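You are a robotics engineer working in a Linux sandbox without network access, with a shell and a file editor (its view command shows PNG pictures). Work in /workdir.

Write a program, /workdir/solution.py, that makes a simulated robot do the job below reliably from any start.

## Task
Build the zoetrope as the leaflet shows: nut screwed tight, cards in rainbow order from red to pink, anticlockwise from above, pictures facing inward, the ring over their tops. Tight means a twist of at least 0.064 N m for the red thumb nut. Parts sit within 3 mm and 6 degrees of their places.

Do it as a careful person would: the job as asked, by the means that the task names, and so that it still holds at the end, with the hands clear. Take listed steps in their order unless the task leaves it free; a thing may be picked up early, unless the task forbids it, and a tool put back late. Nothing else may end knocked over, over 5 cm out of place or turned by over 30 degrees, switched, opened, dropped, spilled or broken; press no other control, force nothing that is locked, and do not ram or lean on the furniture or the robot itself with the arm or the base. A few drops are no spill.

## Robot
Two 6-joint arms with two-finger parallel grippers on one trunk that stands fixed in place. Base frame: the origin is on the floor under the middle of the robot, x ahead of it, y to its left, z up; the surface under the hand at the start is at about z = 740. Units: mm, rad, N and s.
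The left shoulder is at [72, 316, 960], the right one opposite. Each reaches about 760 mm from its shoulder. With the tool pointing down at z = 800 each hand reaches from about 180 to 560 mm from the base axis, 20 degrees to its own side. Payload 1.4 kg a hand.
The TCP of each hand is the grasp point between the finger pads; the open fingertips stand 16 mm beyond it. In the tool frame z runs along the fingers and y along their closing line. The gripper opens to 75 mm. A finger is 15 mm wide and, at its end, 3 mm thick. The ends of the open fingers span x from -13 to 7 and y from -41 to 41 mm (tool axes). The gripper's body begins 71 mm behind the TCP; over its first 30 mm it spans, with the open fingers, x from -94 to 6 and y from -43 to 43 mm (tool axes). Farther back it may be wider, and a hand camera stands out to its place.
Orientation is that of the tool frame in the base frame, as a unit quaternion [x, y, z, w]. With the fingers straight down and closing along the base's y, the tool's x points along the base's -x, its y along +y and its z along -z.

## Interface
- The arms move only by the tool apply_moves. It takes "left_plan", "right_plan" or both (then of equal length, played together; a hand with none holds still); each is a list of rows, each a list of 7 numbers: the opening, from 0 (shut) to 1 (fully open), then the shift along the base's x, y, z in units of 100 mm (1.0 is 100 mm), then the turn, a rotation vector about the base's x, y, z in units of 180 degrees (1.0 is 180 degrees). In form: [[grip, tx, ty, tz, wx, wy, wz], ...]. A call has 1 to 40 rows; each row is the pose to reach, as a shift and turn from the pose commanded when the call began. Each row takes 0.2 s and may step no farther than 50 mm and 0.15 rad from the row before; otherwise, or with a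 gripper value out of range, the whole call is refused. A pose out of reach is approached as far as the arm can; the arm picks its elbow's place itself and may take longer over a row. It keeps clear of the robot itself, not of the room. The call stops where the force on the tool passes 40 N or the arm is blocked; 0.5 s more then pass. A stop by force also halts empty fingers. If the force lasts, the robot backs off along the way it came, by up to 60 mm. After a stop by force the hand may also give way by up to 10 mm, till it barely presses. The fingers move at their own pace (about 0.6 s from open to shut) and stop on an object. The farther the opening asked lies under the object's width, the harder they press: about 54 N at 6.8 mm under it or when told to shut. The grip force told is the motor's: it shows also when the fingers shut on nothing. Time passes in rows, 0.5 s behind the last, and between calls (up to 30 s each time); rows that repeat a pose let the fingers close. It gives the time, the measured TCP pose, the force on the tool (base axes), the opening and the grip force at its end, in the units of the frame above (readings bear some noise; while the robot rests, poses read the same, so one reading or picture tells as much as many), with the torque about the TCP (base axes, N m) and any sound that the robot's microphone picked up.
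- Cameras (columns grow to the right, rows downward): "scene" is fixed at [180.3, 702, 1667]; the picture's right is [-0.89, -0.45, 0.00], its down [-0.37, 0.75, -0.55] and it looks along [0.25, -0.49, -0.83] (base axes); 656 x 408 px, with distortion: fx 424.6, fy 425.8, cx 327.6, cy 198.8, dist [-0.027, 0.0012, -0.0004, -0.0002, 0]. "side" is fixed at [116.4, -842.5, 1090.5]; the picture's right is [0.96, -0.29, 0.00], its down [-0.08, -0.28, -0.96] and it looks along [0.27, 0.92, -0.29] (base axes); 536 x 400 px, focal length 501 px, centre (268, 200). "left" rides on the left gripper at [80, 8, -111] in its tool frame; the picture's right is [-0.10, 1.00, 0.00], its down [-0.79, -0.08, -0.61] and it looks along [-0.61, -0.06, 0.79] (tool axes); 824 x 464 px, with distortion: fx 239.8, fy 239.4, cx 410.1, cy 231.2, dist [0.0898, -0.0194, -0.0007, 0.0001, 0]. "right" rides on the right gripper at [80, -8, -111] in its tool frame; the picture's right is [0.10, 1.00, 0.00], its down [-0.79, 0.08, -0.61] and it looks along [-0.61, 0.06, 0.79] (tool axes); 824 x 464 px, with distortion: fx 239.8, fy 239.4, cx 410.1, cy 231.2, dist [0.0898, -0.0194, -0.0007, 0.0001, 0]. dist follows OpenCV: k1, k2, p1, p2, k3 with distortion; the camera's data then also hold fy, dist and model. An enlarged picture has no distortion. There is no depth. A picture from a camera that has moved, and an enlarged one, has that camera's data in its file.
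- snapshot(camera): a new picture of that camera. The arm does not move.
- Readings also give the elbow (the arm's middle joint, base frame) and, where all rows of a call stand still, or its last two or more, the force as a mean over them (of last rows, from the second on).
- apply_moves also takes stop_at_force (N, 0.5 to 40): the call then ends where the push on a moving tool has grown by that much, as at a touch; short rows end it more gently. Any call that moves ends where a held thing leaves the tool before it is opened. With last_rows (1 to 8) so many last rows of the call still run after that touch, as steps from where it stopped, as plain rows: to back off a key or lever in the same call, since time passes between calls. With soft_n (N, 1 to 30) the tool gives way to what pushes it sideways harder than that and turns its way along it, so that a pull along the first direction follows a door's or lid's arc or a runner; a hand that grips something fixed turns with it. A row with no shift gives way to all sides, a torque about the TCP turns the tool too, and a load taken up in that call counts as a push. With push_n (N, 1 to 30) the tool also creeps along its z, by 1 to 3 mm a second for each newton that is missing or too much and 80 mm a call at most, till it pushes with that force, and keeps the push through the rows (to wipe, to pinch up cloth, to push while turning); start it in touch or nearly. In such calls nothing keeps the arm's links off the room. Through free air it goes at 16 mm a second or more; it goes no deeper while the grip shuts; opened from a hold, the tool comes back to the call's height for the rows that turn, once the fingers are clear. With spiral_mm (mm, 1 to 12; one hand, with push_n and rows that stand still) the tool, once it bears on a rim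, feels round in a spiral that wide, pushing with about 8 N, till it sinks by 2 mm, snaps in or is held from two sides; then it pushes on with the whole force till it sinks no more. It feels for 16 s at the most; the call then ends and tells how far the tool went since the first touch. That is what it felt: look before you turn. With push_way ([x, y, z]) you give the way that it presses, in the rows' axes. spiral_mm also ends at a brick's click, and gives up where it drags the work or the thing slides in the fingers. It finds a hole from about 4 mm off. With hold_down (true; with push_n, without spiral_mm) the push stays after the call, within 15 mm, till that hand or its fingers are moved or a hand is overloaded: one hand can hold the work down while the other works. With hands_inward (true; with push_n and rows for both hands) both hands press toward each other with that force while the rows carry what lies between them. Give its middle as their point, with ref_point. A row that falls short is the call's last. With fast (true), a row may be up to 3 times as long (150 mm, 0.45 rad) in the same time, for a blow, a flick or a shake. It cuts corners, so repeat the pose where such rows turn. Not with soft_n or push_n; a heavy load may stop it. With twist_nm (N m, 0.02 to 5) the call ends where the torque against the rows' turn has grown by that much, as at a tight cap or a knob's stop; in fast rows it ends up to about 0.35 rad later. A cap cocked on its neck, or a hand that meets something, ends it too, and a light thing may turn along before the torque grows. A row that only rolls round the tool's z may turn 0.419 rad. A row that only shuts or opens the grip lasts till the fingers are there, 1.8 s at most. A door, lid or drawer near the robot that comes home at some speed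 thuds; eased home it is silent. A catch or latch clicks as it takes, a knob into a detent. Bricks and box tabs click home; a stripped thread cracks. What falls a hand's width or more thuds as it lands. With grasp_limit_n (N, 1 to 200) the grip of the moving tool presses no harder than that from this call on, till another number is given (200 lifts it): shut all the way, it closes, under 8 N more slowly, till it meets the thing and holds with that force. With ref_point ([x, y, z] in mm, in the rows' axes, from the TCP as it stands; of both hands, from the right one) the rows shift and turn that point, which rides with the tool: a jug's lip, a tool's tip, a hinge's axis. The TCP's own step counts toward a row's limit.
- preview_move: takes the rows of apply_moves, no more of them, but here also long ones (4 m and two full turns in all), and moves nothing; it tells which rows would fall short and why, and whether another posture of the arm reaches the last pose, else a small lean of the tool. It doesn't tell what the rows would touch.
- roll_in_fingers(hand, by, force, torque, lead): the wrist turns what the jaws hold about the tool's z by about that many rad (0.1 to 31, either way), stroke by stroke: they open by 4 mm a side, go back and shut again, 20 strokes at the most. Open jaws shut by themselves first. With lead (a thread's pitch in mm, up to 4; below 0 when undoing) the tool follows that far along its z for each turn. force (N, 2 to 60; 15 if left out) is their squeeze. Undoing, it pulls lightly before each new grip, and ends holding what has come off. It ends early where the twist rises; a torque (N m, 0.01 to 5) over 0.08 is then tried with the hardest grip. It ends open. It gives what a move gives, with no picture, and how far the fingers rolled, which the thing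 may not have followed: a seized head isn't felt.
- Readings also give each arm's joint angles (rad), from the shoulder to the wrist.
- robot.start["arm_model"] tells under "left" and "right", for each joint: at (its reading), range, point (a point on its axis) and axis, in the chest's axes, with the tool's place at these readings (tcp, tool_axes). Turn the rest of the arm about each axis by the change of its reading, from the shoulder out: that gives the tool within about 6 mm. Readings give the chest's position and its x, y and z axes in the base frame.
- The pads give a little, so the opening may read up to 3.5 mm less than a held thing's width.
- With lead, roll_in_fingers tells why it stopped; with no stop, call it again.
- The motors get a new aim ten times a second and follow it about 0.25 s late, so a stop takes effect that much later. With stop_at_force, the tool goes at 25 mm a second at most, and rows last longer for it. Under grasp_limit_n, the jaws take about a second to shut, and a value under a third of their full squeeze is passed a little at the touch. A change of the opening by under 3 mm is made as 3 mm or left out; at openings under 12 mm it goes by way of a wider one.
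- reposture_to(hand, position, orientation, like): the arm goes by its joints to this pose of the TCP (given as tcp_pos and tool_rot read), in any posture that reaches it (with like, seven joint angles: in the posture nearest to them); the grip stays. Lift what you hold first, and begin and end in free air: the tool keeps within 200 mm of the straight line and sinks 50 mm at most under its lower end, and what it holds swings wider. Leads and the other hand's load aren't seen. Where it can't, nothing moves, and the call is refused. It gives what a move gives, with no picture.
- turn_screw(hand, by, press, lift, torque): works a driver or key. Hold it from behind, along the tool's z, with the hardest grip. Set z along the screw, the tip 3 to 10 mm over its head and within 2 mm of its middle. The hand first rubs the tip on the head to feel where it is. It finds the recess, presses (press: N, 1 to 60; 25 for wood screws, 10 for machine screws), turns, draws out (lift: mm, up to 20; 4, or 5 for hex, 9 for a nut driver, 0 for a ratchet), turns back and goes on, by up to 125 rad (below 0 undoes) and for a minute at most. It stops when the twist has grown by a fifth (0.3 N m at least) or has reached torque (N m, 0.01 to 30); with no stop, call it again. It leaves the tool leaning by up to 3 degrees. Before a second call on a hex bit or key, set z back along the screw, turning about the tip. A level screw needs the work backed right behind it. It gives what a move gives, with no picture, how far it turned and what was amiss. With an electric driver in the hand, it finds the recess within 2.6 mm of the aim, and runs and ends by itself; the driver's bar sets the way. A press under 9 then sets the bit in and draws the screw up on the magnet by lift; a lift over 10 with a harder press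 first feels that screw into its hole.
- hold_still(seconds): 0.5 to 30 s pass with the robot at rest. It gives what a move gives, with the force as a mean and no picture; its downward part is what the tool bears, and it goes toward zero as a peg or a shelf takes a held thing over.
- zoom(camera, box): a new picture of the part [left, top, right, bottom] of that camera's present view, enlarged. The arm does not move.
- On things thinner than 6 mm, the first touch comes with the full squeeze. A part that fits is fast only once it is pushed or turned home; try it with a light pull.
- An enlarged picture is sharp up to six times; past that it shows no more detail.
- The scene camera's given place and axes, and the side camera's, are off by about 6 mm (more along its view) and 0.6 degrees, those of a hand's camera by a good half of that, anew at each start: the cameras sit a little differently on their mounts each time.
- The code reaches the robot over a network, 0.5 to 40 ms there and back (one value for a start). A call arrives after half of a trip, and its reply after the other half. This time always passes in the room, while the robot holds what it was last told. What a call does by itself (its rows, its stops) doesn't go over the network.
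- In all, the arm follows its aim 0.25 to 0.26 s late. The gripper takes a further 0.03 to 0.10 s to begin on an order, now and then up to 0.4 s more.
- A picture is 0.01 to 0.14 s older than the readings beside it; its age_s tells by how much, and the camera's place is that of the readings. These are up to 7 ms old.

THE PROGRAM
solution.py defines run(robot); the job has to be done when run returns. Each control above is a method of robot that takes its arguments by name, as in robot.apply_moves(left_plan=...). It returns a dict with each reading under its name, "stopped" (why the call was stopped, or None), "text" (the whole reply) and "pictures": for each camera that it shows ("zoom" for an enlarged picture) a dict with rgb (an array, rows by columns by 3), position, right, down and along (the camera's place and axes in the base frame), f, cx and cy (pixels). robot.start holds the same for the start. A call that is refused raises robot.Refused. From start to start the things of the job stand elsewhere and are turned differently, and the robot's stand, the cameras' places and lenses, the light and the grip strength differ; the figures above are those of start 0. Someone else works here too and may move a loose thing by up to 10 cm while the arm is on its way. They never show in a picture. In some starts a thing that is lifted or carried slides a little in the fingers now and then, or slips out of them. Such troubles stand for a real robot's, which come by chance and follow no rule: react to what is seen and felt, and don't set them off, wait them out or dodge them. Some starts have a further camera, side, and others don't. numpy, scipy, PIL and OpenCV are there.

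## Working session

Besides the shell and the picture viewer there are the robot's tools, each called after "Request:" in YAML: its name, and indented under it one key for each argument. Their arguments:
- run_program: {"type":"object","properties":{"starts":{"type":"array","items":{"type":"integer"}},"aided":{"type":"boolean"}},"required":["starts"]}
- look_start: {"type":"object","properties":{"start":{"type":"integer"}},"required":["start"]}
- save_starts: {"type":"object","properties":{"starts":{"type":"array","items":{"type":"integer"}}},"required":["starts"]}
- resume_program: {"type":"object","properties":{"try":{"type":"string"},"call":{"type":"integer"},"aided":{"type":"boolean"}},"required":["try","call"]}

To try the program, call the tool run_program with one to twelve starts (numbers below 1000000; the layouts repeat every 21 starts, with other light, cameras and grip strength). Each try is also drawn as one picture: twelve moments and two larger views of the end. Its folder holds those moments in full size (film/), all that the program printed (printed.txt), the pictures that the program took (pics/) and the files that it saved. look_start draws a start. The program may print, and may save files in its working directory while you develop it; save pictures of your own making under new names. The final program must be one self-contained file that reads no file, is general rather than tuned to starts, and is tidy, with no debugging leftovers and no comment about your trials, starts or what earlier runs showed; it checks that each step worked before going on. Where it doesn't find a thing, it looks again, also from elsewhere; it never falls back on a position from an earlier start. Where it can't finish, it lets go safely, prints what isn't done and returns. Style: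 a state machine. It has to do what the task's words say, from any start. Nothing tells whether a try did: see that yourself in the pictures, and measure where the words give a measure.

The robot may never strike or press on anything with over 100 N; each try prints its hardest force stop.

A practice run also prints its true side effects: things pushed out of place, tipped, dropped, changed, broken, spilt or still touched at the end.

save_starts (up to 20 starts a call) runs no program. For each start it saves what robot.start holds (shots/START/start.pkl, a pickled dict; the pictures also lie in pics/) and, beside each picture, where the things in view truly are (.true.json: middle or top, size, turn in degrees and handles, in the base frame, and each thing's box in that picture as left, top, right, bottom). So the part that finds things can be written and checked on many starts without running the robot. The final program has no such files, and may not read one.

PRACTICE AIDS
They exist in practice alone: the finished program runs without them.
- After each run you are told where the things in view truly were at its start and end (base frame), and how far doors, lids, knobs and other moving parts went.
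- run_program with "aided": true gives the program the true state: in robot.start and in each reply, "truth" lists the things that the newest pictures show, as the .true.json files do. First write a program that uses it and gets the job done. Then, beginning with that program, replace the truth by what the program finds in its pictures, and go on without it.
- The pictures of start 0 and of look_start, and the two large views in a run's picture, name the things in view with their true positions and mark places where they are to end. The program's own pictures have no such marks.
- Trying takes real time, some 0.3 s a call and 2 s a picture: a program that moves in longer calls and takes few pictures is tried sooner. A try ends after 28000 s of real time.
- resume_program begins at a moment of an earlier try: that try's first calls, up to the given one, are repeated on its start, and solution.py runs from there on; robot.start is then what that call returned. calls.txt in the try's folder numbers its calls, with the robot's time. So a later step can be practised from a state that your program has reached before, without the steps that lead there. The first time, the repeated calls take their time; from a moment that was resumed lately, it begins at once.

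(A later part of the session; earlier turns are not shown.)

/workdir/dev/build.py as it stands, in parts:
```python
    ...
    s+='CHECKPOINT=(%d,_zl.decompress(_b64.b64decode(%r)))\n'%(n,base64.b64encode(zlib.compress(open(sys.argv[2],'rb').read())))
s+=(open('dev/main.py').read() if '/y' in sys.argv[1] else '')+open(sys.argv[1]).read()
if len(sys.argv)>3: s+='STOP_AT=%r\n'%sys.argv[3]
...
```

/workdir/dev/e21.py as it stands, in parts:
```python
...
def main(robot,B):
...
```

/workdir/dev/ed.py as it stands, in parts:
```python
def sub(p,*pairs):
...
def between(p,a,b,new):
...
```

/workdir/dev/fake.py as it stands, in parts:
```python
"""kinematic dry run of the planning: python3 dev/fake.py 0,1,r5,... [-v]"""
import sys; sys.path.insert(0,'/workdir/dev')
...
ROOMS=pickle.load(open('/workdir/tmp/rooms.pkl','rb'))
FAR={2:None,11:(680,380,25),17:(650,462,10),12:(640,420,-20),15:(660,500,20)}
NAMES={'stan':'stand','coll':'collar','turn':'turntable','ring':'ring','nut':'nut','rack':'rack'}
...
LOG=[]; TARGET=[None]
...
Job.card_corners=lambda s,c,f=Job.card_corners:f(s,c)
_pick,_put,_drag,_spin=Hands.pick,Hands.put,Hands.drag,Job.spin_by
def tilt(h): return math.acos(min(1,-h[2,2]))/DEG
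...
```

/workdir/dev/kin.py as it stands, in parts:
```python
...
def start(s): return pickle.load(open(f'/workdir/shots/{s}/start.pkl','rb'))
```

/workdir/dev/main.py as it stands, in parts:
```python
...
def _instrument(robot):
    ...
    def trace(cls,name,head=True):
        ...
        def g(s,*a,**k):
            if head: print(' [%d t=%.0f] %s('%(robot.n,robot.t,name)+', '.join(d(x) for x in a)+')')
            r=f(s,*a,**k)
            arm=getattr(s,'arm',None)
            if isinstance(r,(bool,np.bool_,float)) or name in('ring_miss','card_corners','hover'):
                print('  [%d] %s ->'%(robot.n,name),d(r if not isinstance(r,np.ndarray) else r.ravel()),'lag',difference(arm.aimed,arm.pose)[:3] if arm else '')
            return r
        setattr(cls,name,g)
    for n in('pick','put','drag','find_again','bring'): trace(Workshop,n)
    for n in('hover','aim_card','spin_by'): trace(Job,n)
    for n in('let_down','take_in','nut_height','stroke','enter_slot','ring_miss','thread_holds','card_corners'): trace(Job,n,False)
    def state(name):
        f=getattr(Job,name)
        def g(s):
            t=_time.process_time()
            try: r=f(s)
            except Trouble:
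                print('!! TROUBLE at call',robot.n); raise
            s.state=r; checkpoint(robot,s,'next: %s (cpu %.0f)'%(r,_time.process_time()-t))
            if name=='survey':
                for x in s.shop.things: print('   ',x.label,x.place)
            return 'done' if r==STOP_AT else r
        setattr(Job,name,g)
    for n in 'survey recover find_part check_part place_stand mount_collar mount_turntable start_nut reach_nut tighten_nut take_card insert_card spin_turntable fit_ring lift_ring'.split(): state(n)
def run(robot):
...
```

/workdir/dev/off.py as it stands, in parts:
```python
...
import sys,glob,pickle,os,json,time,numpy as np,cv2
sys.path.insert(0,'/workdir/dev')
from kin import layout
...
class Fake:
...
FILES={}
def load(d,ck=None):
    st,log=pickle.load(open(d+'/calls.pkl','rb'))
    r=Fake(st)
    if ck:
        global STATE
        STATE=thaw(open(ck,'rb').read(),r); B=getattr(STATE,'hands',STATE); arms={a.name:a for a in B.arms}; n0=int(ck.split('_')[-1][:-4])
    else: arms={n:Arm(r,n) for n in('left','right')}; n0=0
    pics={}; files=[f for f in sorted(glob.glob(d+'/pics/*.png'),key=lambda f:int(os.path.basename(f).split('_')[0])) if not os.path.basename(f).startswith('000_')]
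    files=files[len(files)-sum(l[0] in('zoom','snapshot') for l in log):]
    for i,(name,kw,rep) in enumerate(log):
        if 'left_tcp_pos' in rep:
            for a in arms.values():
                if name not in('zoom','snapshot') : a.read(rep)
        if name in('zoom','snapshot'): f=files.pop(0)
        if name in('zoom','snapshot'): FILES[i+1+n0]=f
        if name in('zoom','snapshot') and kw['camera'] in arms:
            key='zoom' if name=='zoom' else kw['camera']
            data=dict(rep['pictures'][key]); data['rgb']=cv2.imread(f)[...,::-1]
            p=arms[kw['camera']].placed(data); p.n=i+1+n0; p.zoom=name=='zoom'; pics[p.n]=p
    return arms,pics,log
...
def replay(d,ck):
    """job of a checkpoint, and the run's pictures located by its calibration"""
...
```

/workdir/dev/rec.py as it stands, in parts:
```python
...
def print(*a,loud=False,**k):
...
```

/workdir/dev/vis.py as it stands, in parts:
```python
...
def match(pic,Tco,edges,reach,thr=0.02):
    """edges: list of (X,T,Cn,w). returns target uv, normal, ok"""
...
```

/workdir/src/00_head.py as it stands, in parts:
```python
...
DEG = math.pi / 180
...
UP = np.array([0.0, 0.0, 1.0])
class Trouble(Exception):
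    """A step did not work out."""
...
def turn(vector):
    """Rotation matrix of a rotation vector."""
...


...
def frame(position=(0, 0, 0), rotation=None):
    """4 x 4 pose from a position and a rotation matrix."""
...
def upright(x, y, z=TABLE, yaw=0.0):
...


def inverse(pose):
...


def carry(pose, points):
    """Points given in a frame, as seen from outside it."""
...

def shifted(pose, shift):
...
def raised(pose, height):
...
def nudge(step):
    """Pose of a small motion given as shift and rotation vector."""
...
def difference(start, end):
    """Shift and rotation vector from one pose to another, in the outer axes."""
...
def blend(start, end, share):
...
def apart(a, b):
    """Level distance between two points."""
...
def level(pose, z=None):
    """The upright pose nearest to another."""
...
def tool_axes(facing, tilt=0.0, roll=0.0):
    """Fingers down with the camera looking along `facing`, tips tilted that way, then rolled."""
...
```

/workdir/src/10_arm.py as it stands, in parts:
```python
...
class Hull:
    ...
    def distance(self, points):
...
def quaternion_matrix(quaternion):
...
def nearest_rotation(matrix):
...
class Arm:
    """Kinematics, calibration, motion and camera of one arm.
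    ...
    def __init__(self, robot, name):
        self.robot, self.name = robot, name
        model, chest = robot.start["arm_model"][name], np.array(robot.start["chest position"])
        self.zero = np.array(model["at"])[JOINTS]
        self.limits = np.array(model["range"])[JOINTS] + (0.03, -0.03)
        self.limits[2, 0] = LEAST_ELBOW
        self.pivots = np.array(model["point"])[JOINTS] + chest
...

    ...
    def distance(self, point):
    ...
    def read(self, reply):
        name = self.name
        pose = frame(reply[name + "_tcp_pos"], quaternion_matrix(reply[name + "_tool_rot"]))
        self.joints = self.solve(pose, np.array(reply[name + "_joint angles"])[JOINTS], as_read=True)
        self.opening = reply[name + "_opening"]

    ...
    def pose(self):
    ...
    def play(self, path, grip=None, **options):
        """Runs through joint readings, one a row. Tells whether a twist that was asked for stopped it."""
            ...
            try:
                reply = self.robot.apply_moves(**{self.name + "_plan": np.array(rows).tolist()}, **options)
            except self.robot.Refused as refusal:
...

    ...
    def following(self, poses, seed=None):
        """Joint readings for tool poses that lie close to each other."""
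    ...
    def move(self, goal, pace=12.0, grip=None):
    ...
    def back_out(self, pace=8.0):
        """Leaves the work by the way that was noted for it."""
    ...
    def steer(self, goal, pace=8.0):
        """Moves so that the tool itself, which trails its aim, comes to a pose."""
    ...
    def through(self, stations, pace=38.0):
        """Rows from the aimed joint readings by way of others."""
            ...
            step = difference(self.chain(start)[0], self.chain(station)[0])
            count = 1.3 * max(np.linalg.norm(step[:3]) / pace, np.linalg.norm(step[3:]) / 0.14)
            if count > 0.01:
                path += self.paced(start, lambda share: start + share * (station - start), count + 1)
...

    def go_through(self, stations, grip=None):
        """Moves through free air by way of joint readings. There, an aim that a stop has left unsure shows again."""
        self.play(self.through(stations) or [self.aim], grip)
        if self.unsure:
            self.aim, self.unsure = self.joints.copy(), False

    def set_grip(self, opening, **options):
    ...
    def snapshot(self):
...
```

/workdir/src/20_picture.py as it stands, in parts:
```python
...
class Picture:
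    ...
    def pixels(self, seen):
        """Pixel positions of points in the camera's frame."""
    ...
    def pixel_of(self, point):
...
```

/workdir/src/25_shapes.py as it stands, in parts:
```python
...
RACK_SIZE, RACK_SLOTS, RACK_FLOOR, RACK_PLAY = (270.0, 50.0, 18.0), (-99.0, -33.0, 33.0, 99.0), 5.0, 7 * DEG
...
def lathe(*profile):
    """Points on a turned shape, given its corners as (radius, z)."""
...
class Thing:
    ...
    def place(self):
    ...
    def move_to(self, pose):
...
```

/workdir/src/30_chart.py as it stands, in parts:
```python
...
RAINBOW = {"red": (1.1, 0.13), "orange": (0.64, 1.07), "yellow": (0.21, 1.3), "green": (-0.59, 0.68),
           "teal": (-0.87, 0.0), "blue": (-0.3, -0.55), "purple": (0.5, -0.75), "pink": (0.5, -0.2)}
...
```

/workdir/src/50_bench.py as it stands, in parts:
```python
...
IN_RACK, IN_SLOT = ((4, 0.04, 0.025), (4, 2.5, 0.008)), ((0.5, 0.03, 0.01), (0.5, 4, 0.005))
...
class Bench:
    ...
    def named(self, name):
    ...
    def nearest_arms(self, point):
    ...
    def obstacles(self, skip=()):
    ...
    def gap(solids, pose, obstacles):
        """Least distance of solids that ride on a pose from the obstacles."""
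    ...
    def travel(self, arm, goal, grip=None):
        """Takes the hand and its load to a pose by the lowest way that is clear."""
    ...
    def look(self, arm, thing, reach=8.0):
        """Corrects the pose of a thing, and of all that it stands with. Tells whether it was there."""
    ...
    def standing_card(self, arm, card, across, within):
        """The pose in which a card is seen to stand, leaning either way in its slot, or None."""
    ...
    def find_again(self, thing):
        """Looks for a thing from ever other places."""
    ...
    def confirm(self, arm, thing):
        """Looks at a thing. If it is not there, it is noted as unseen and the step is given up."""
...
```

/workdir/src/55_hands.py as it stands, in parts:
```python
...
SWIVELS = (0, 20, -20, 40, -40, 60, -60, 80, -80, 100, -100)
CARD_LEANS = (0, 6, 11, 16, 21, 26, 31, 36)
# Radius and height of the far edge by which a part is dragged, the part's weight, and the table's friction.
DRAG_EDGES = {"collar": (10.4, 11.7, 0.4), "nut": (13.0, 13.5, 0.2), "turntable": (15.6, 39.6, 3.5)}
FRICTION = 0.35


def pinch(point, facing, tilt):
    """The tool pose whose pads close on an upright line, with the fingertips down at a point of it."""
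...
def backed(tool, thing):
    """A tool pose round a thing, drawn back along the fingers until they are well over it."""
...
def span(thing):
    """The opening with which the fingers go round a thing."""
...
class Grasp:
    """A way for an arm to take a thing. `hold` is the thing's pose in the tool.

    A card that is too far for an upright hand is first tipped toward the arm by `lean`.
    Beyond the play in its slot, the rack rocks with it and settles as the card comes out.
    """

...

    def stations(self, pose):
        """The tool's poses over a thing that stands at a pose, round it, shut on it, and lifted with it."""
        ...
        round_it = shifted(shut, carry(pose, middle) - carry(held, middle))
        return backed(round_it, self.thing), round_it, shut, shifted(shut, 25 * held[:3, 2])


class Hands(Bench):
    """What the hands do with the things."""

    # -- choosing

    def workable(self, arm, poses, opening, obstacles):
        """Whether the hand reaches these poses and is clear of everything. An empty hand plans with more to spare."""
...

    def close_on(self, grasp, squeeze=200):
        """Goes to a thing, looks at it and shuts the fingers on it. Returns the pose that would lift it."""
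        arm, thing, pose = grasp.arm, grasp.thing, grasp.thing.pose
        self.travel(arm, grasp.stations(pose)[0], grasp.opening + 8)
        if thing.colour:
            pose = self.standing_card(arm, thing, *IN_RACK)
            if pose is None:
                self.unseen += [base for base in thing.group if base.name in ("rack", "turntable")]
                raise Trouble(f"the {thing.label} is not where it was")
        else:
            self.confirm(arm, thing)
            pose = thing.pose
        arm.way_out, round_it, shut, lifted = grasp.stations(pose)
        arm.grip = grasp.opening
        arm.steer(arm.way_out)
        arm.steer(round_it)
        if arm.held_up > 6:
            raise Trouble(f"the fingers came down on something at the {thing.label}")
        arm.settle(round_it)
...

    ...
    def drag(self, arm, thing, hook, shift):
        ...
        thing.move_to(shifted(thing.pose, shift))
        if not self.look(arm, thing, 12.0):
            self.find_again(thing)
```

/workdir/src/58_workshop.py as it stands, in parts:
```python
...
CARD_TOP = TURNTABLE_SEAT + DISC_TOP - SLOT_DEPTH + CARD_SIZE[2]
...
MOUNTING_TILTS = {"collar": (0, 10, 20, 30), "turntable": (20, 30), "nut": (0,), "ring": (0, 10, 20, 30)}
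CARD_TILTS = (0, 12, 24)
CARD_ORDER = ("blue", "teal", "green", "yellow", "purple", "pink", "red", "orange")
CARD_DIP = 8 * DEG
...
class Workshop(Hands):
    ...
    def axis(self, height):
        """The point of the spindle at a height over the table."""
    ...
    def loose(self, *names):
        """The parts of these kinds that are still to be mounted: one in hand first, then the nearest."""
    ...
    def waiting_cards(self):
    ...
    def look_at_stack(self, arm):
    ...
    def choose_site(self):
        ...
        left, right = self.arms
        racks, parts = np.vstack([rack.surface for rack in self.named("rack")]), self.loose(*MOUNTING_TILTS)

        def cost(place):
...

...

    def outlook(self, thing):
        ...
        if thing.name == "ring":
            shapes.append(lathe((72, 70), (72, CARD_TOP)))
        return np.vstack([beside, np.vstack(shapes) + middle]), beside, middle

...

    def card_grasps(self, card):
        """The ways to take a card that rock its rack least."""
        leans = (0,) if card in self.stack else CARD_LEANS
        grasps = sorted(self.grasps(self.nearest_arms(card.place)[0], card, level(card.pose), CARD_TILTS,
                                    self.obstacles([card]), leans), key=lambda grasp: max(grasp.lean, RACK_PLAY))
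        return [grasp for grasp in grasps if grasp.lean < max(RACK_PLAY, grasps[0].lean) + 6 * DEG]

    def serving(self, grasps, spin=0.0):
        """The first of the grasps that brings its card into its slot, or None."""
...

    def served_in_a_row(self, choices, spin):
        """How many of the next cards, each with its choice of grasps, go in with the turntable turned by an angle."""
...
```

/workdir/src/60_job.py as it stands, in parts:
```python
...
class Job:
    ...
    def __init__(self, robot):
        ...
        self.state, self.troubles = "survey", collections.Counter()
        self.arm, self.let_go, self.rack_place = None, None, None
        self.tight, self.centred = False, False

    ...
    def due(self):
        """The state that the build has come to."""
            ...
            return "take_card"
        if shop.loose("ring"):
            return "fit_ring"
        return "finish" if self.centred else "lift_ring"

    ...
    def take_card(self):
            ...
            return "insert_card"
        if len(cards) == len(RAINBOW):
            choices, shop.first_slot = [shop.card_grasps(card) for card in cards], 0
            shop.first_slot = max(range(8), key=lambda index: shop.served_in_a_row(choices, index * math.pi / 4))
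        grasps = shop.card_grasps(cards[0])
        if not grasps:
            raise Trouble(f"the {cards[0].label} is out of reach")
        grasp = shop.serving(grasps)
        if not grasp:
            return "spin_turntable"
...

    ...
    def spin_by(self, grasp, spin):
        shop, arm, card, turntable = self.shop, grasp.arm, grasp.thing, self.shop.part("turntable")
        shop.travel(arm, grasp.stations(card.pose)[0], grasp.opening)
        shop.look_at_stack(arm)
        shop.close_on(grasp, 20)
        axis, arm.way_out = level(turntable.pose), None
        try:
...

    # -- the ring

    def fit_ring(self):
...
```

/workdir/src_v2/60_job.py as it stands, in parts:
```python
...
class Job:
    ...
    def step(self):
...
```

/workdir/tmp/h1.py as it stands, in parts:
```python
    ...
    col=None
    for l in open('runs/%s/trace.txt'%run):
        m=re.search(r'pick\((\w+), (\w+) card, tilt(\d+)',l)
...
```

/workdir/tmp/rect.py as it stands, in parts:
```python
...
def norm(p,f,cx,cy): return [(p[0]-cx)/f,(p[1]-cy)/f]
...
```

```bash
cd /workdir && cat > tmp/s6.py <<'EOF'
import sys,re; sys.path.insert(0,'/workdir/dev')
from off import *
rows=[]
for d in sorted(glob.glob('runs/03[127]_start*')):
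    try: st,log=pickle.load(open(d+'/calls.pkl','rb'))
    except Exception: continue
    tr={}
    if not os.path.exists(d+'/trace.txt'): continue
    for l in open(d+'/trace.txt'):
        m=re.match(r'\s+\[(\d+)\] fit (.*)',l)
        if m: tr.setdefault(int(m[1]),m[2])
    r=Fake(st); arms={n:Arm(r,n) for n in('left','right')}
    for i in range(1,len(log)):
        if log[i][0]=='zoom' and log[i-1][0]=='apply_moves' and i+1 in tr:
            a=arms[log[i][1]['camera']]; rep=log[i-1][2]; z=log[i][2]['pictures']['zoom']
            tool=frame(rep[a.name+'_tcp_pos'],quaternion_matrix(rep[a.name+'_tool_rot']))
            cam=frame(z['position'],nearest_rotation([z[k] for k in('right','down','along')]).T)@inverse(a.mount)
            dd=difference(tool,cam); t=tr[i+1]
            nums=re.findall(r'-?\d+\.\d*',t)
            rows.append((np.linalg.norm(dd[:3]),d[5:],i+1,z['age_s'],dd[:3],re.sub(r' +',' ',t)[:90],np.linalg.norm([float(x) for x in nums[:3]]),rep[a.name+'_joint angles'][3]/DEG))
rows.sort(key=lambda r:-r[0])
print(len(rows),np.percentile([r[0] for r in rows],[50,80,90,97]))
for r in rows[:22]: print('%.1f'%r[0],*r[1:6],'el %.0f'%r[7])
print('big steps')
for r in sorted(rows,key=lambda r:-r[6])[:22]: print('%.1f'%r[0],*r[1:6],'el %.0f'%r[7])
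EOF
python3 tmp/s6.py
```

```text
1279 [0.43 0.62 0.73 0.91]
1.3 032_start8 79 0.039 [-1.29  0.04 -0.01] look_at_load collar step [ 0.03 0.01 -0.06] [-0.36 0.07 0. ] share 1.00 at [370.25 61.34 8 el 35
1.2 032_start2 334 0.038 [-0.96  0.04 -0.73] look rack step [-0. -2.88 0.13] [0. 0. 0.13] share 0.08 at [541.57 387.26 737.57] el 102
1.2 032_start8 96 0.029 [-1.19  0.04  0.01] look stand step [-1.45 0.01 0.91] [0.04 0.15 0. ] share 0.90 at [371.88 60.82 740.05] el 46
1.2 032_start2 630 0.055 [-1.05  0.23 -0.47] look rack step [-0. 2.95 -0.12] [-0. -0.01 -0.28] share 0.20 at [535.3 380.32 737.77] el 104
1.1 032_start2 601 0.056 [-0.91 -0.19 -0.65] look rack step [-0. 3.96 -0.16] [-0. -0.02 -1.41] share 0.14 at [537.04 380.29 737.67] el 103
1.1 032_start8 69 0.027 [-1.09  0.19  0.22] look_at_load collar step [-0.16 -0.19 0.39] [-0.06 -0.11 -0. ] share 1.00 at [373.64 61.53 el 33
1.1 032_start3 120 0.025 [-0.93  0.61 -0.14] look_at_load collar step [ 0.7 -0.09 0.97] [ 0.75 -0.51 -0. ] share 1.00 at [669.39 213.61 el 50
1.1 032_start2 132 0.022 [-0.98 -0.3  -0.46] look_at_load turntable step [-0. -0.01 -0. ] [-0. 0. 0.] share 1.00 at [372.93 36.55 853.1 el 81
1.1 032_start2 606 0.023 [-1.   -0.11 -0.47] look rack step [-0. 0.65 -0.91] [ 0. -0.02 0.56] share 1.00 at [559.28 384.11 738.11] el 96
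1.1 032_start3 111 0.035 [-0.84  0.44 -0.55] look stand step [-0.16 -0.41 -0.49] [-0.22 -0.71 -0. ] share 0.95 at [377.42 33.19 739.09] el 123
1.1 032_start8 74 0.021 [-1.08  0.01 -0.19] look_at_load collar step [-0.01 -0.03 0.03] [-0.29 -0.24 0. ] share 1.00 at [370.3 61.23 8 el 37
1.1 032_start2 327 0.038 [-0.96 -0.08 -0.52] look rack step [ 0. -0.04 -2.56] [ 0.01 -0.02 0.2 ] share 1.00 at [573.14 393.33 737.44] el 90
1.1 032_start3 114 0.03 [-0.8   0.19 -0.71] look collar step [-1.19 0.06 -0.65] [0. 0.06 0. ] share 1.00 at [670.88 213.31 739.35] el 63
1.1 032_start2 123 0.04 [-0.84 -0.59 -0.31] look_at_load turntable step [-0.02 0.01 0.03] [ 0.01 -0.01 0. ] share 1.00 at [375.12 35.0 el 81
1.1 037_start4 79 0.018 [-0.46  0.03 -0.97] standing_card purple step [-2.33 -0.81 -0.43] [ 0.98 -0.05 0.26] share 0.14 el 41
1.1 032_start2 141 0.023 [-0.91 -0.5  -0.22] look turntable step [-0.12 -2.22 5.69] [0.19 0.2 0. ] share 1.00 at [373.32 35.24 791.38] el 90
1.1 032_start2 615 0.028 [-0.81 -0.36 -0.58] look rack step [-0. 0.49 -1.06] [ 0.01 -0.07 0.51] share 1.00 at [558.82 383.81 737.63] el 96
1.1 032_start2 411 0.031 [-0.84 -0.02 -0.64] look rack step [ 0. 5.63 -0.23] [-0. 0.02 1.34] share 0.13 at [529.35 381.56 737.74] el 103
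1.1 032_start8 138 0.035 [-0.91  0.5   0.16] look_at_load turntable step [-0. 0. -0.] [ 0.01 -0.02 -0. ] share 0.90 at [372.62 60.81 85 el 72
1.0 032_start2 407 0.027 [-1.   -0.28 -0.05] look rack step [-0. 0.41 -1.27] [ 0.01 -0.05 0.49] share 1.00 at [554.68 385.29 737.98] el 96
1.0 032_start8 125 0.036 [-0.9   0.47 -0.12] look_at_load turntable step [ 0.1 0.07 -0.03] [ 0.14 -0.21 -0. ] share 0.82 at [368.84 59. el 71
1.0 032_start8 100 0.034 [-0.93  0.38 -0.2 ] look collar step [2.16 1.44 1.07] [-0.01 -0.04 -0. ] share 1.00 at [657.6 28.46 741.07] el 65
big steps
0.3 032_start4 356 0.039 [-0.32 -0.05  0.06] look rack step [ 0. -14.38 0.75] [-0. 0. 0.14] share 0.20 at [554.95 314.33 737.98] el 104
0.5 032_start4 524 0.026 [-0.4   0.14 -0.17] look rack step [-0. 13.76 -0.54] [-0. -0.01 -0.39] share 0.21 at [529.66 309.88 736.07] el 102
0.5 032_start8 346 0.031 [-0.39 -0.11 -0.37] look rack step [ -0.01 -13.3 0.29] [0. 0. 0.03] share 0.82 at [543.35 363.94 738.83] el 111
0.5 032_start4 553 0.043 [-0.31  0.21 -0.38] look rack step [-0. 13.18 -0.52] [-0. -0.01 -0.52] share 0.21 at [520.33 309.61 736.23] el 107
0.4 032_start4 543 0.028 [-0.42  0.06  0.01] look rack step [ 0. 12.86 -0.51] [-0. -0. -0.05] share 0.21 at [520.19 310.14 736.03] el 107
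0.6 032_start8 340 0.049 [-0.28  0.07 -0.55] look rack step [ 0. -12.72 -1.02] [0.01 0.01 1.04] share 0.91 at [551.57 361. 738.42] el 108
0.5 032_start4 316 0.039 [-0.41  0.21 -0.28] look rack step [ -0. -11.28 0.56] [-0. 0.01 0.26] share 0.18 at [555.47 315.63 739.84] el 103
0.4 032_start10 178 0.051 [-0.16 -0.29  0.27] look collar step [10.54 1.49 0.95] [ 0.02 -0.02 -0. ] share 1.00 at [633.39 -27.35 741.92] el 58
0.6 032_start8 378 0.035 [-0.48 -0.03 -0.28] look_at_card card step [-9.3 2.75 0.34] [ 3.8 -0.13 -1.59] share 0.90 at [502.95 444.07 74 el 60
0.6 032_start4 571 0.032 [-0.41  0.39 -0.28] look rack step [ 0. 8.65 -0.37] [-0. 0. 0.17] share 0.08 at [535.78 309.42 736.23] el 104
0.5 031_start6 553 0.03 [-0.13  0.47 -0.24] look ring step [-4.91 6.89 0.85] [-0. 0. -0.] share 0.04 at [ 470.91 -337.93 740.85] el 72
0.7 032_start4 515 0.034 [-0.62 -0.06 -0.35] look rack step [ 0. -8.45 0.43] [-0. -0.01 -0.28] share 0.10 at [552.79 307.58 737.11] el 102
0.4 032_start10 240 0.028 [-0.34 -0.2   0.04] look turntable step [-0.02 -3.84 6.79] [ 0.24 -0.15 -0. ] share 1.00 at [369.05 54.19 792. el 83
0.4 032_start10 475 0.051 [-0.21  0.27 -0.24] look rack step [ 0.01 7.72 -0.29] [-0. 0.01 0.33] share 0.21 at [523.38 355.82 738.64] el 103
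0.4 032_start8 356 0.033 [-0.32  0.07 -0.12] look_at_load card step [-7.37 0.41 0. ] [ 0.42 0.54 -0.23] share 0.90 at [582.45 261.44 76 el 48
0.6 032_start7 330 0.05 [ 0.29 -0.08 -0.5 ] look rack step [-0.01 -7.16 0.54] [-0. -0.02 -2.08] share 0.27 at [368.21 451.69 737.88] el 130
0.3 031_start6 564 0.047 [ 0.09  0.25 -0.01] look_at_load ring step [6.61 1.85 1.28] [-0.35 -0.18 -0. ] share 1.00 at [ 545.88 -337.55  el 50
0.2 031_start5 167 0.099 [ 0.18 -0.09  0.08] look turntable step [ 0.6 -2.65 6.41] [-0.31 0.36 0. ] share 1.00 at [373.51 82.51 794.26] el 75
0.4 037_start12 61 0.031 [ 0.2  -0.14  0.37] standing_card green step [ 2.33 -6.52 0.72] [-0.73 0.05 1.61] share 0.30 el 41
0.6 032_start10 456 0.054 [-0.5   0.36 -0.16] look rack step [ 0. 6.87 -0.27] [-0. 0.03 1.58] share 0.21 at [525.42 356.16 739.48] el 102
0.5 031_start6 489 0.045 [0.45 0.01 0.21] look_at_card card step [ 6.7 -1.32 -0.53] [-2.95 0.12 -1.97] share 0.59 at [454.25 327.57  el 89
0.3 031_start5 365 0.095 [ 0.17  0.02 -0.22] look_at_card card step [ 2.19 6.24 -0.58] [ 1.17 -0. 0.16] share 0.57 at [516.36 543.86 74 el 55
```

```bash
cd /workdir && cat > tmp/s7.py <<'EOF'
import sys; sys.path.insert(0,'/workdir/dev')
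from off import *
from scipy.optimize import least_squares
job,pics,log=replay('037_start12',41); shop=job.shop
rack=max(shop.named('rack'),key=lambda r:r.place[0]); p=pics[61]
rack.move_to(rack.pose@upright(-7,-1,0,0.5*DEG))
P=np.array([(76,0,90),(122,0,90),(75,0,18),(123,0,18),(135,25,18),(56,0,90),(57,0,18),(20,25,18)],float)
U=np.array([(347,294),(377,443),(407,109),(427,262),(506,294),(309,202),(404,32)],float)
P=P[:7]
print(p.pixel_of(carry(rack.pose,P)).round(0))
def res(x):
    Q=P.copy(); Q[:2,1]+=x[6]; Q[5,1]+=x[7]
    cam=nudge(np.r_[x[:3],0,0,0])@frame(p.tool[:3,3],turn(x[3:6]))@frame(-p.tool[:3,3])@p.pose
    return np.r_[(p.pixels(carry(inverse(cam)@rack.pose,Q))-U).ravel(),x[6:]/2]
r=least_squares(res,np.zeros(8)); print(r.x[:3],r.x[3:6]/DEG,r.x[6:],r.fun.round(1))
print(p.tool, log[59][2]['text'])
print(json.load(open(glob.glob('runs/037_start12/pics/*61*.json')[0])) if glob.glob('runs/037_start12/pics/*61*.json') else '')
import off; print(off.FILES[61],off.FILES[59],off.FILES[63]); print(log[60][2]['pictures'])
EOF
python3 tmp/s7.py
```

```text
[[388. 241.]
 [411. 401.]
 [442.  65.]
 [453. 227.]
 [536. 262.]
 [375. 146.]
 [437. -13.]]
[-8.09 -5.1  -8.16] [-0.24  0.32  0.08] [-0.08 -3.8 ] [ 0.1 -1.2 -0.  -0.4  2.3 -2.  -2.5 -0.4  1.8  1.9  0.2  1.3 -1.9  1.  -0.  -1.9]
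[[ -0.11  -0.97   0.22 590.5 ]
 [ -0.97   0.15   0.18 435.55]
 [ -0.21  -0.2   -0.96 862.77]
 [  0.     0.     0.     1.  ]] t: 98.6
left_tcp_pos: [575.8, 439.8, 859.3]
left_tool_rot: [-0.65, 0.751, -0.002, 0.116]
left_wrist_force: [-9.6, -4.3, -2.0]
left_ft_torque: [-0.01, -0.06, 0.0]
left_opening: 33.8
left_grasp_force: 0.1
left_joint angles: [-0.311, 1.049, 0.0, 0.724, 1.152, 1.658, 1.107]
left_elbow: [296.9, 376.0, 1092.0]
right_tcp_pos: [271.1, -500.0, 990.0]
right_tool_rot: [0.393, 0.919, 0.01, -0.021]
right_wrist_force: [-0.2, 0.4, -0.1]
right_ft_torque: [0.0, 0.05, 0.02]
right_opening: 74.9
right_grasp_force: 0.0
right_joint angles: [-0.768, 0.284, 0.0, 1.47, 1.435, 1.567, 0.04]
right_elbow: [128.2, -364.9, 1212.9]
left joints allow a turn about the tool's z of: [0.349, -0.873]
chest position: [-0.1, -0.0, 960.2]
chest axes: [[1.0, 0.0, 0.0], [0.0, 1.0, 0.0], [0.0, 0.0, 1.0]]
{'position': [657.2, 548.8, 1727.6], 'right': [-0.8241, 0.5664, 0.0], 'down': [0.5054, 0.7353, -0.4516], 'along': [-0.2558, -0.3722, -0.8922], 'f': 418.5, 'cx': 327.6, 'cy': 198.8, 'fy': 419.7, 'dist': [-0.027, 0.0012, -0.0004, -0.0002, 0], 'model': 'radial', 'age_s': 0.086}
/workdir/runs/037_start12/pics/074_zoom.png /workdir/runs/037_start12/pics/071_zoom.png /workdir/runs/037_start12/pics/077_zoom.png
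{'zoom': {'position': array([538.5, 346.2, 951.4]), 'right': array([-0.96,  0.25, -0.14]), 'down': array([0.07, 0.66, 0.74]), 'along': array([ 0.28,  0.7 , -0.65]), 'f': 769.2, 'cx': 410.7, 'cy': 437.8, 'age_s': 0.031}}
```

```bash
cd /workdir && cat > solution.py <<'EOF'
def run(robot):
    for k in range(3):
        r=robot.zoom(camera='left',box=[302,112,532,241]); z=r['pictures']['zoom']; print(z['position'],z['age_s'])
        r=robot.hold_still(seconds=0.5); print(r['left_tcp_pos'],r['left_joint angles'],r['left_wrist_force'])
    robot.snapshot(camera='left')
    r=robot.apply_moves(left_plan=[[34/75,0,0,0.1,0,0,0],[34/75,0,0,0.2,0,0,0],[34/75,0,0,0.2,0,0,0]]); print(r['left_tcp_pos'])
    robot.zoom(camera='left',box=[302,112,532,241])
EOF
```

```text
(no output)
```

Request:
resume_program:
  try: "037_start4"
  call: 78

```text
start 4: the program ran to its end; ended at 131 s after 9 calls; force stops 0; side effects: zo green on the floor; zo teal on the floor; picture: runs/038_start4/film.png
truly, at the start (base frame, mm): spindle stand middle [499.0, 79.0, 797.0], turned -165.0 degrees; brass collar middle [412.0, -41.0, 746.0], turned 136.0 degrees; brass collar middle [380.0, 177.0, 746.0], turned -74.0 degrees; slotted turntable middle [650.0, -125.0, 760.0], turned -89.0 degrees; red picture card middle [406.0, 253.0, 788.0], turned 86.0 degrees; orange picture card middle [595.0, 299.0, 788.0], turned 89.0 degrees; yellow picture card middle [416.0, 385.0, 788.0], turned 86.0 degrees; green picture card middle [598.0, 431.0, 788.0], turned 89.0 degrees; teal picture card middle [594.0, 233.0, 788.0], turned 89.0 degrees; blue picture card middle [421.0, 450.0, 788.0], turned 86.0 degrees; purple picture card middle [597.0, 365.0, 788.0],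 turned 89.0 degrees; pink picture card middle [411.0, 319.0, 788.0], turned 86.0 degrees; black rim ring middle [445.0, -344.0, 748.0], turned 65.0 degrees; red thumb nut middle [515.0, -67.0, 747.0], turned 57.0 degrees; card rack middle [415.0, 352.0, 749.0], turned -94.0 degrees; card rack middle [597.0, 332.0, 749.0], turned -91.0 degrees
truly, at the end (base frame, mm): spindle stand middle [560.0, 45.0, 797.0], turned -165.0 degrees; brass collar middle [412.0, -41.0, 746.0], turned 136.0 degrees; brass collar middle [380.0, 177.0, 746.0], turned -74.0 degrees; slotted turntable middle [650.0, -125.0, 760.0], turned -89.0 degrees; red picture card middle [406.0, 253.0, 788.0], turned 86.0 degrees; orange picture card middle [587.0, 302.0, 787.0], turned 88.0 degrees; yellow picture card middle [416.0, 385.0, 788.0], turned 86.0 degrees; green picture card middle [357.0, 122.0, 1.0], turned 141.0 degrees; teal picture card middle [55.0, 328.0, 1.0], turned -148.0 degrees; blue picture card middle [421.0, 450.0, 788.0], turned 86.0 degrees; purple picture card middle [590.0, 373.0, 791.0], turned 88.0 degrees; pink picture card middle [411.0, 319.0, 788.0], turned 86.0 degrees; black rim ring middle [445.0, -344.0, 748.0], turned 65.0 degrees; red thumb nut middle [515.0, -67.0, 747.0], turned 57.0 degrees; card rack middle [591.0, 335.0, 749.0], turned -92.0 degrees; card rack middle [415.0, 352.0, 749.0], turned -94.0 degrees
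[565.6 292.9 971.2] 0.018
[587.1, 368.7, 859.1] [-0.234, 1.073, 0.0, 0.703, 1.225, 1.497, 1.374] [-9.7, -2.7, -1.2]
[564.6 292.7 970.3] 0.025
[587.1, 368.7, 859.1] [-0.234, 1.073, 0.0, 0.703, 1.225, 1.497, 1.374] [-9.1, -1.4, -1.2]
[564.6 292.7 970.3] 0.033
[587.2, 368.7, 859.1] [-0.234, 1.073, 0.0, 0.703, 1.225, 1.497, 1.374] [-8.7, -2.5, -1.4]
[585.1, 368.7, 875.6]
```

```bash
cd /workdir && python3 - <<'EOF'
import cv2,glob,numpy as np
fs=[f for f in sorted(glob.glob('runs/038_start4/pics/*.png'))][-5:]; print(fs)
ims=[cv2.resize(cv2.imread(f),(618,348)) for f in fs]; ims.append(ims[0]*0)
cv2.imwrite('tmp/m.png',np.clip(np.vstack([np.hstack(ims[:3]),np.hstack(ims[3:])])*1.3,0,255).astype(np.uint8))
EOF
```

```text
['runs/038_start4/pics/098_zoom.png', 'runs/038_start4/pics/100_zoom.png', 'runs/038_start4/pics/102_zoom.png', 'runs/038_start4/pics/104_left.png', 'runs/038_start4/pics/106_zoom.png']
```

View /workdir/tmp/m.png

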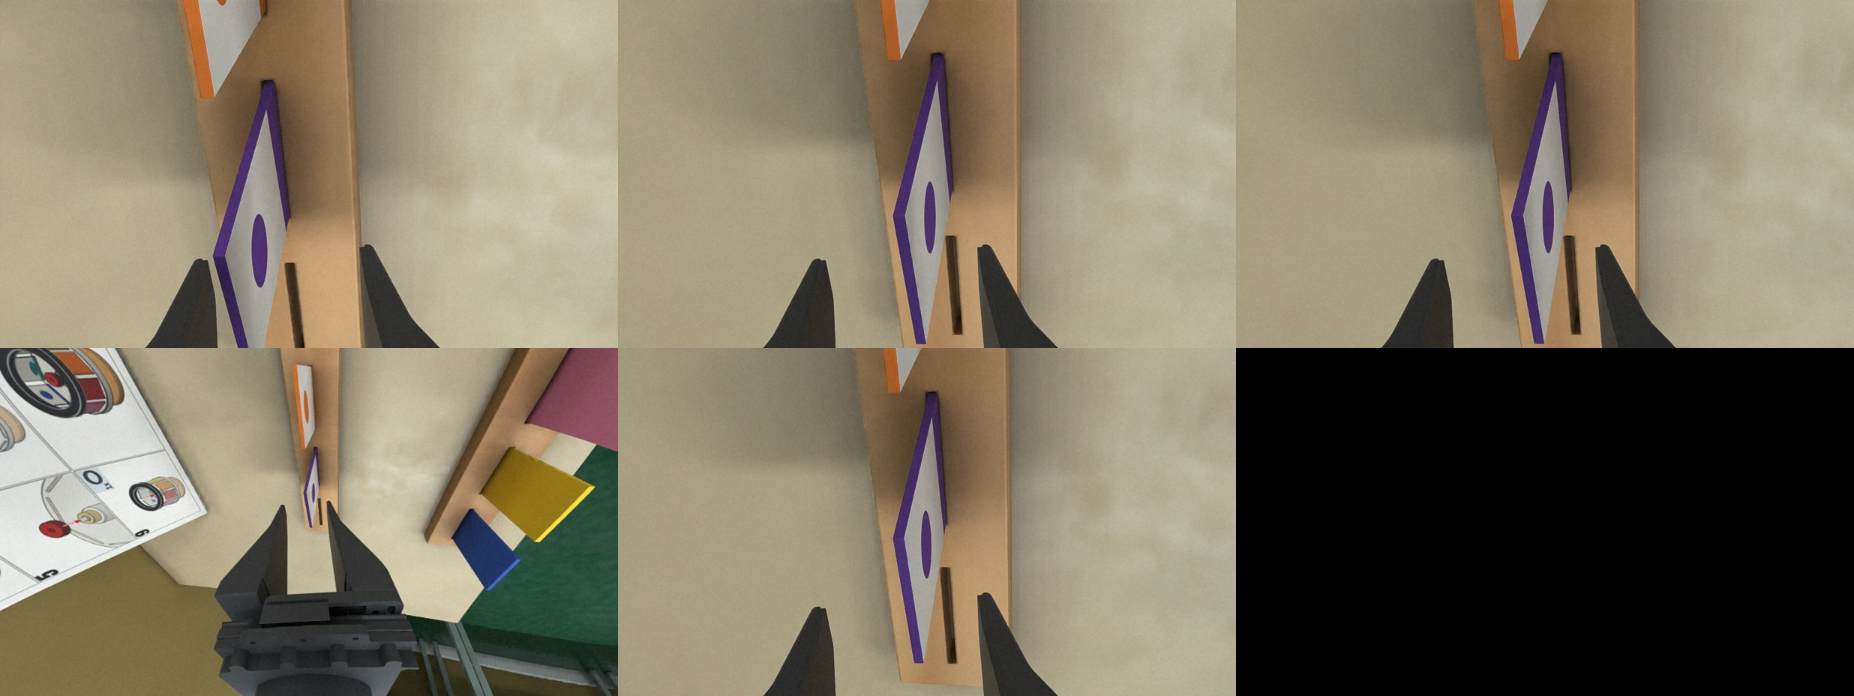

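```bash
cd /workdir
cat > tmp/p1.py <<'EOF'
import sys; sys.path.insert(0,'/workdir/dev')
from ed import *
sub('src/10_arm.py',
"""            count = 1.3 * max(np.linalg.norm(step[:3]) / pace, np.linalg.norm(step[3:]) / 0.14)
""","""            count = 1.3 * max(np.linalg.norm(step[:3]) / pace, np.linalg.norm(step[3:]) / 0.14,
                              abs(station[2] - start[2]) / 0.1)
""",
'''        """Moves through free air by way of joint readings. There, an aim that a stop has left unsure shows again."""
        self.play(self.through(stations) or [self.aim], grip)
''','''        """Moves through free air by way of joint readings and comes to rest, so that an unsure aim shows again."""
        self.play(self.through(stations) + stations[-1:] * 2, grip)
''')
sub('src/55_hands.py',
"CARD_LEANS = (0, 6, 11, 16, 21, 26, 31, 36)\n","",
"""FRICTION = 0.35
""","""FRICTION = 0.35
# For pushing a rack: the opening, and how far the TCP is from the rack's middle line and over the table.
PUSH_SPAN, PUSH_BEHIND, PUSH_HEIGHT = 66, RACK_SIZE[1] / 2 + 15.5, 22.0
""",
"""    A card that is too far for an upright hand is first tipped toward the arm by `lean`.
    Beyond the play in its slot, the rack rocks with it and settles as the card comes out.
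""","""    A card that is too far for an upright hand is tipped toward the arm by `lean`. Beyond
    the play in its slot the rack rocks with it, and the card then sticks in the slot.
""",
"""        return backed(round_it, self.thing), round_it, shut, shifted(shut, 25 * held[:3, 2])
""",'''        return backed(round_it, self.thing), round_it, shut, shifted(shut, 25 * held[:3, 2])

    def hauling(self, goal):
        """The tool's poses as it draws a card's rack to a pose and stands the card upright on the way."""
        card, rack = self.thing, self.thing.group[0]
        shares = np.linspace(0, 1, 10 + int(apart(rack.place, goal[:3, 3]) / 4))
        return [raised(Grasp(self.arm, card, self.hold, (1 - share) * self.lean).stations(
            blend(rack.pose, goal, share) @ inverse(rack.pose) @ card.pose)[2], 2) for share in shares]
''')
between('src/55_hands.py','    def close_on(self','        if arm.held_up > 6:','''    def close_on(self, grasp, squeeze=200):
        """Goes to a thing, looks until it is right over it and shuts the fingers on it. Returns the pose that would lift it."""
        arm, thing = grasp.arm, grasp.thing
        self.travel(arm, grasp.stations(thing.pose)[0], grasp.opening + 8)
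        for _ in range(3):
            arm.way_out, round_it, shut, lifted = grasp.stations(self.sight(arm, thing))
            miss = apart(arm.pose[:3, 3], arm.way_out[:3, 3])
            arm.grip = grasp.opening + 8 * (miss > 5)
            arm.steer(arm.way_out)
            if miss < 5:
                break
        arm.steer(round_it)
''')
sub('src/55_hands.py',
"""        if not self.look(arm, thing, 12.0):
            self.find_again(thing)
""",'''        if not self.look(arm, thing, 12.0):
            self.find_again(thing)

    # -- moving a rack

    def haul(self, grasp, goal):
        """Slides a rack to a pose by one of its cards."""
        arm, card = grasp.arm, grasp.thing
        self.close_on(grasp)
        path = arm.following(grasp.hauling(goal))
        try:
            arm.play(path + path[-1:])
        finally:
            card.move_to(level(arm.pose @ grasp.hold, card.place[2]))
            arm.way_out = backed(arm.pose, card)
        arm.set_grip(span(card))
        arm.back_out()
        self.confirm(arm, card.group[0])

    @staticmethod
    def push_poses(pose, home, tilt):
        """The tool's poses as its open fingertips come down behind a rack, push it toward a place and leave it."""
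        along, across, _ = carry(inverse(pose), home)
        way, shift = np.sign(across), np.array([np.clip(along, -abs(across) / 5, abs(across) / 5), across, 0])
        touch, back = np.array([0, -way * PUSH_BEHIND, PUSH_HEIGHT]), np.array([0, -way * 8, 0])
        places = [touch + back + 30 * UP, touch + back, touch + shift, touch + shift + back + 30 * UP]
        return [pose @ frame(place, tool_axes(way * math.pi / 2, tilt)) for place in places]

    def push_tilt(self, arm, pose, home, obstacles):
        """The tilt with which the hand can push a rack from a pose toward a place, or None."""
        for tilt in np.array([20, 30, 37, 10]) * DEG:
            poses = self.push_poses(pose, home, tilt)
            if self.workable(arm, poses + [blend(*poses[1:3], 0.5)], PUSH_SPAN, obstacles):
                return tilt
        return None

    def push(self, arm, rack, home, tilt):
        self.travel(arm, self.push_poses(rack.pose, home, tilt)[0], PUSH_SPAN)
        self.confirm(arm, rack)
        arm.way_out, start, end, clear = self.push_poses(rack.pose, home, tilt)
        arm.steer(arm.way_out)
        arm.steer(start)
        if arm.held_up > 6:
            raise Trouble("the fingers came down on something at the rack")
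        arm.move(end, 5.0)
        rack.move_to(shifted(rack.pose, (end - start)[:3, 3] + (clear - end)[:3, 3] * (1, 1, 0)))
        arm.way_out = clear
        arm.back_out()
        self.confirm(arm, rack)
''')
sub('src/50_bench.py',
'''            raise Trouble(f"the {thing.label} is not where it was")
''','''            raise Trouble(f"the {thing.label} is not where it was")

    def sight(self, arm, thing):
        """Confirms a thing, or a card and what it stands in. Returns the pose in which it is seen."""
        self.confirm(arm, next(base for base in thing.group if base.name in ("rack", "turntable")) if thing.colour else thing)
        pose = self.standing_card(arm, thing, *IN_RACK) if thing.colour else thing.pose
        if pose is None:
            raise Trouble(f"the {thing.label} is not in its slot")
        return pose
''')
sub('src/58_workshop.py',
"""CARD_TILTS = (0, 12, 24)
""","""CARD_TILTS, PULLING_LEANS, HAULING_LEANS = (0, 12, 24), (0, 3), range(0, 40, 4)
DRUM = lathe((72, 70), (72, CARD_TOP))
# How far from its place a rack may be left.
RACK_LEEWAY = 36
""",
"shapes.append(lathe((72, 70), (72, CARD_TOP)))","shapes.append(DRUM)",
"""        racks, parts = np.vstack([rack.surface for rack in self.named("rack")]), self.loose(*MOUNTING_TILTS)
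""","""        racks = np.vstack([rack.surface + (left.base - rack.place) * max(0, 1 - reach / left.distance(rack.place))
                           for rack in self.named("rack") for reach in (510, 999)])
        parts = self.loose(*MOUNTING_TILTS)
""")
between('src/58_workshop.py','    def card_grasps(self','    def serving(self','''    def card_grasps(self, card):
        """The ways to draw a card out of its slot, the upright ones first."""
        return sorted(self.grasps(self.nearest_arms(card.place)[0], card, level(card.pose), CARD_TILTS,
                                  self.obstacles([card]), (0,) if card in self.stack else PULLING_LEANS),
                      key=lambda grasp: grasp.lean)

''')
open('/workdir/src/58_workshop.py','a').write('''
    # -- racks that are too far

    def rack_goals(self, arm, rack, home):
        """Poses from which a rack could be pushed home and in which its cards can be drawn, the nearest first."""
        around = np.vstack([self.obstacles(rack.group), DRUM + self.axis(0)])
        cards = sorted(rack.group[1:], key=lambda card: -arm.distance(card.place))
        toward = np.sign(carry(inverse(home), arm.base)[1])
        outward = (rack.place - arm.base) * (8, 8, 0) / arm.distance(rack.place)
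        options = itertools.product(range(-48, 49, 12), range(-24, 200, 8), (0, 8, -8, 16, -16))
        for along, across, yaw in sorted(options, key=lambda o: math.hypot(1.3 * o[0], o[1]) + abs(o[2])):
            goal = home @ upright(0, 0, 0, yaw * DEG) @ frame((along, toward * across, 0))
            motion = shifted(goal, outward) @ inverse(rack.pose)
            if (abs(along) < 25 + across / 5
                    and all(any(self.grasps(arm, card, motion @ card.pose, CARD_TILTS, around, PULLING_LEANS[-1:]))
                            for card in cards)
                    and all(self.gap(rack.kind.solids, blend(rack.pose, goal, share), around) > 8
                            for share in np.linspace(0.2, 1, 5))
                    and (math.hypot(along, across) < RACK_LEEWAY - 3
                         or self.push_tilt(arm, goal, home[:3, 3], around) is not None)):
                yield goal

    def draw_rack(self, rack, home):
        """Hauls a rack by the card that has to lean least, to where all its cards can be drawn."""
        arm, around = self.nearest_arms(rack.place)[0], self.obstacles(rack.group)
        handles = sorted((grasp for card in rack.group[1:]
                          for grasp in self.grasps(arm, card, card.pose, CARD_TILTS, around, HAULING_LEANS)),
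                         key=lambda grasp: grasp.lean + apart(grasp.thing.place, rack.place) / 1000)
        for goal in self.rack_goals(arm, rack, home) if handles else ():
            for grasp in handles:
                poses = grasp.hauling(goal)
                if self.workable(arm, poses[::-4] + [backed(poses[-1], grasp.thing)], span(grasp.thing), around):
                    return self.haul(grasp, goal)
        raise Trouble("a rack cannot be brought within reach")
''')
sub('src/60_job.py',
"""        self.arm, self.let_go, self.rack_place = None, None, None
""","""        self.arm, self.let_go, self.rack_place, self.homes = None, None, None, {}
""",
"""        if shop.loose("ring"):
            return "fit_ring"
        return "finish" if""","""        if self.strayed_racks():
            return "return_rack"
        if shop.loose("ring"):
            return "fit_ring"
        return "finish" if""",
"""        if len(cards) == len(RAINBOW):
            choices, shop.first_slot = [shop.card_grasps(card) for card in cards], 0
            shop.first_slot = max(range(8), key=lambda index: shop.served_in_a_row(choices, index * math.pi / 4))
        grasps = shop.card_grasps(cards[0])
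        if not grasps:
            raise Trouble(f"the {cards[0].label} is out of reach")
        grasp = shop.serving(grasps)
""","""        choices = [shop.card_grasps(card) for card in cards]
        if not all(choices):
            return "haul_rack"
        if len(cards) == len(RAINBOW):
            shop.first_slot = 0
            shop.first_slot = max(range(8), key=lambda index: shop.served_in_a_row(choices, index * math.pi / 4))
        grasp = shop.serving(choices[0])
""",
"""    # -- the ring
""",'''    # -- racks that are too far

    def haul_rack(self):
        shop = self.shop
        rack = next(card.group[0] for card in shop.waiting_cards() if not shop.card_grasps(card))
        shop.draw_rack(rack, self.homes.setdefault(rack, rack.pose))
        if not all(map(shop.card_grasps, rack.group[1:])):
            raise Trouble("the rack is still too far")
        return "take_card"

    def strayed_racks(self):
        return [rack for rack, home in self.homes.items() if apart(rack.place, home[:3, 3]) > RACK_LEEWAY]

    def return_rack(self):
        """Pushes an emptied rack back to where it stood."""
        shop, rack = self.shop, self.strayed_racks()[0]
        arm, home = shop.nearest_arms(rack.place)[0], self.homes[rack][:3, 3]
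        tilt = shop.push_tilt(arm, rack.pose, home, shop.obstacles([rack]))
        if tilt is None:
            raise Trouble("the rack cannot be pushed back")
        shop.push(arm, rack, home, tilt)
        if rack in self.strayed_racks():
            raise Trouble("the rack is not back in its place")
        return self.due()

    # -- the ring
''',
"""        shop.travel(arm, grasp.stations(card.pose)[0], grasp.opening)
        shop.look_at_stack(arm)
        shop.close_on(grasp, 20)
""","""        shop.close_on(grasp, 20)
""")
sub('dev/main.py',"for n in('pick','put','drag','find_again','bring')","for n in('pick','put','drag','find_again','bring','haul','push')",
"spin_turntable fit_ring","spin_turntable haul_rack return_rack fit_ring")
sub('dev/fake.py',"FAR={2:None,11:(680,380,25),17:(650,462,10),12:(640,420,-20),15:(660,500,20)}","FAR={11:(688,274,21),17:(650,462,26),12:(568,361,-9),15:(532,459,-10)}",
"        if f:\n","        if f and s not in FAR:\n",
"Hands.pick,Hands.put","""_haul,_push=Hands.haul,Hands.push
def haul(s,g,goal):
    r=g.thing.group[0]; d=difference(r.pose,goal); LOG.append('HAUL %s/%.0f %.0f,%.0f y%.0f'%(g.thing.colour[:3],g.lean/DEG,d[0],d[1],d[5]/DEG)); TARGET[0]=g.thing; _haul(s,g,goal); TARGET[0]=None
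def push(s,a,r,h,t): _push(s,a,r,h,t); LOG.append('PUSH t%.0f rest %.0f'%(t/DEG,apart(r.place,h)))
Hands.haul,Hands.push=haul,push
Hands.pick,Hands.put""")
EOF
python3 tmp/p1.py && (python3 dev/fake.py 11,17,4,15,12,7,13,18,2,6 > tmp/f1.txt 2>&1 & python3 dev/fake.py 0,1,3,5,8,9,10,14,16,19 > tmp/f2.txt 2>&1; wait; cat tmp/f1.txt tmp/f2.txt)
```

```text
Traceback (most recent call last):
  File "/workdir/tmp/p1.py", line 229, in <module>
    sub('dev/fake.py',"FAR={2:None,11:(680,380,25),17:(650,462,10),12:(640,420,-20),15:(660,500,20)}","FAR={11:(688,274,21),17:(650,462,26),12:(568,361,-9),15:(532,459,-10)}",
    ~~~^^^^^^^^^^^^^^^^^^^^^^^^^^^^^^^^^^^^^^^^^^^^^^^^^^^^^^^^^^^^^^^^^^^^^^^^^^^^^^^^^^^^^^^^^^^^^^^^^^^^^^^^^^^^^^^^^^^^^^^^^^^^^^^^^^^^^^^^^^^^^^^^^^^^^^^^^^^^^^^^^^^^^^^^
  File "/workdir/dev/ed.py", line 5, in sub
    assert s.count(a)==1,(p,a,s.count(a))
           ^^^^^^^^^^^^^
AssertionError: ('/workdir/dev/fake.py', 'Hands.pick,Hands.put', 2)
```

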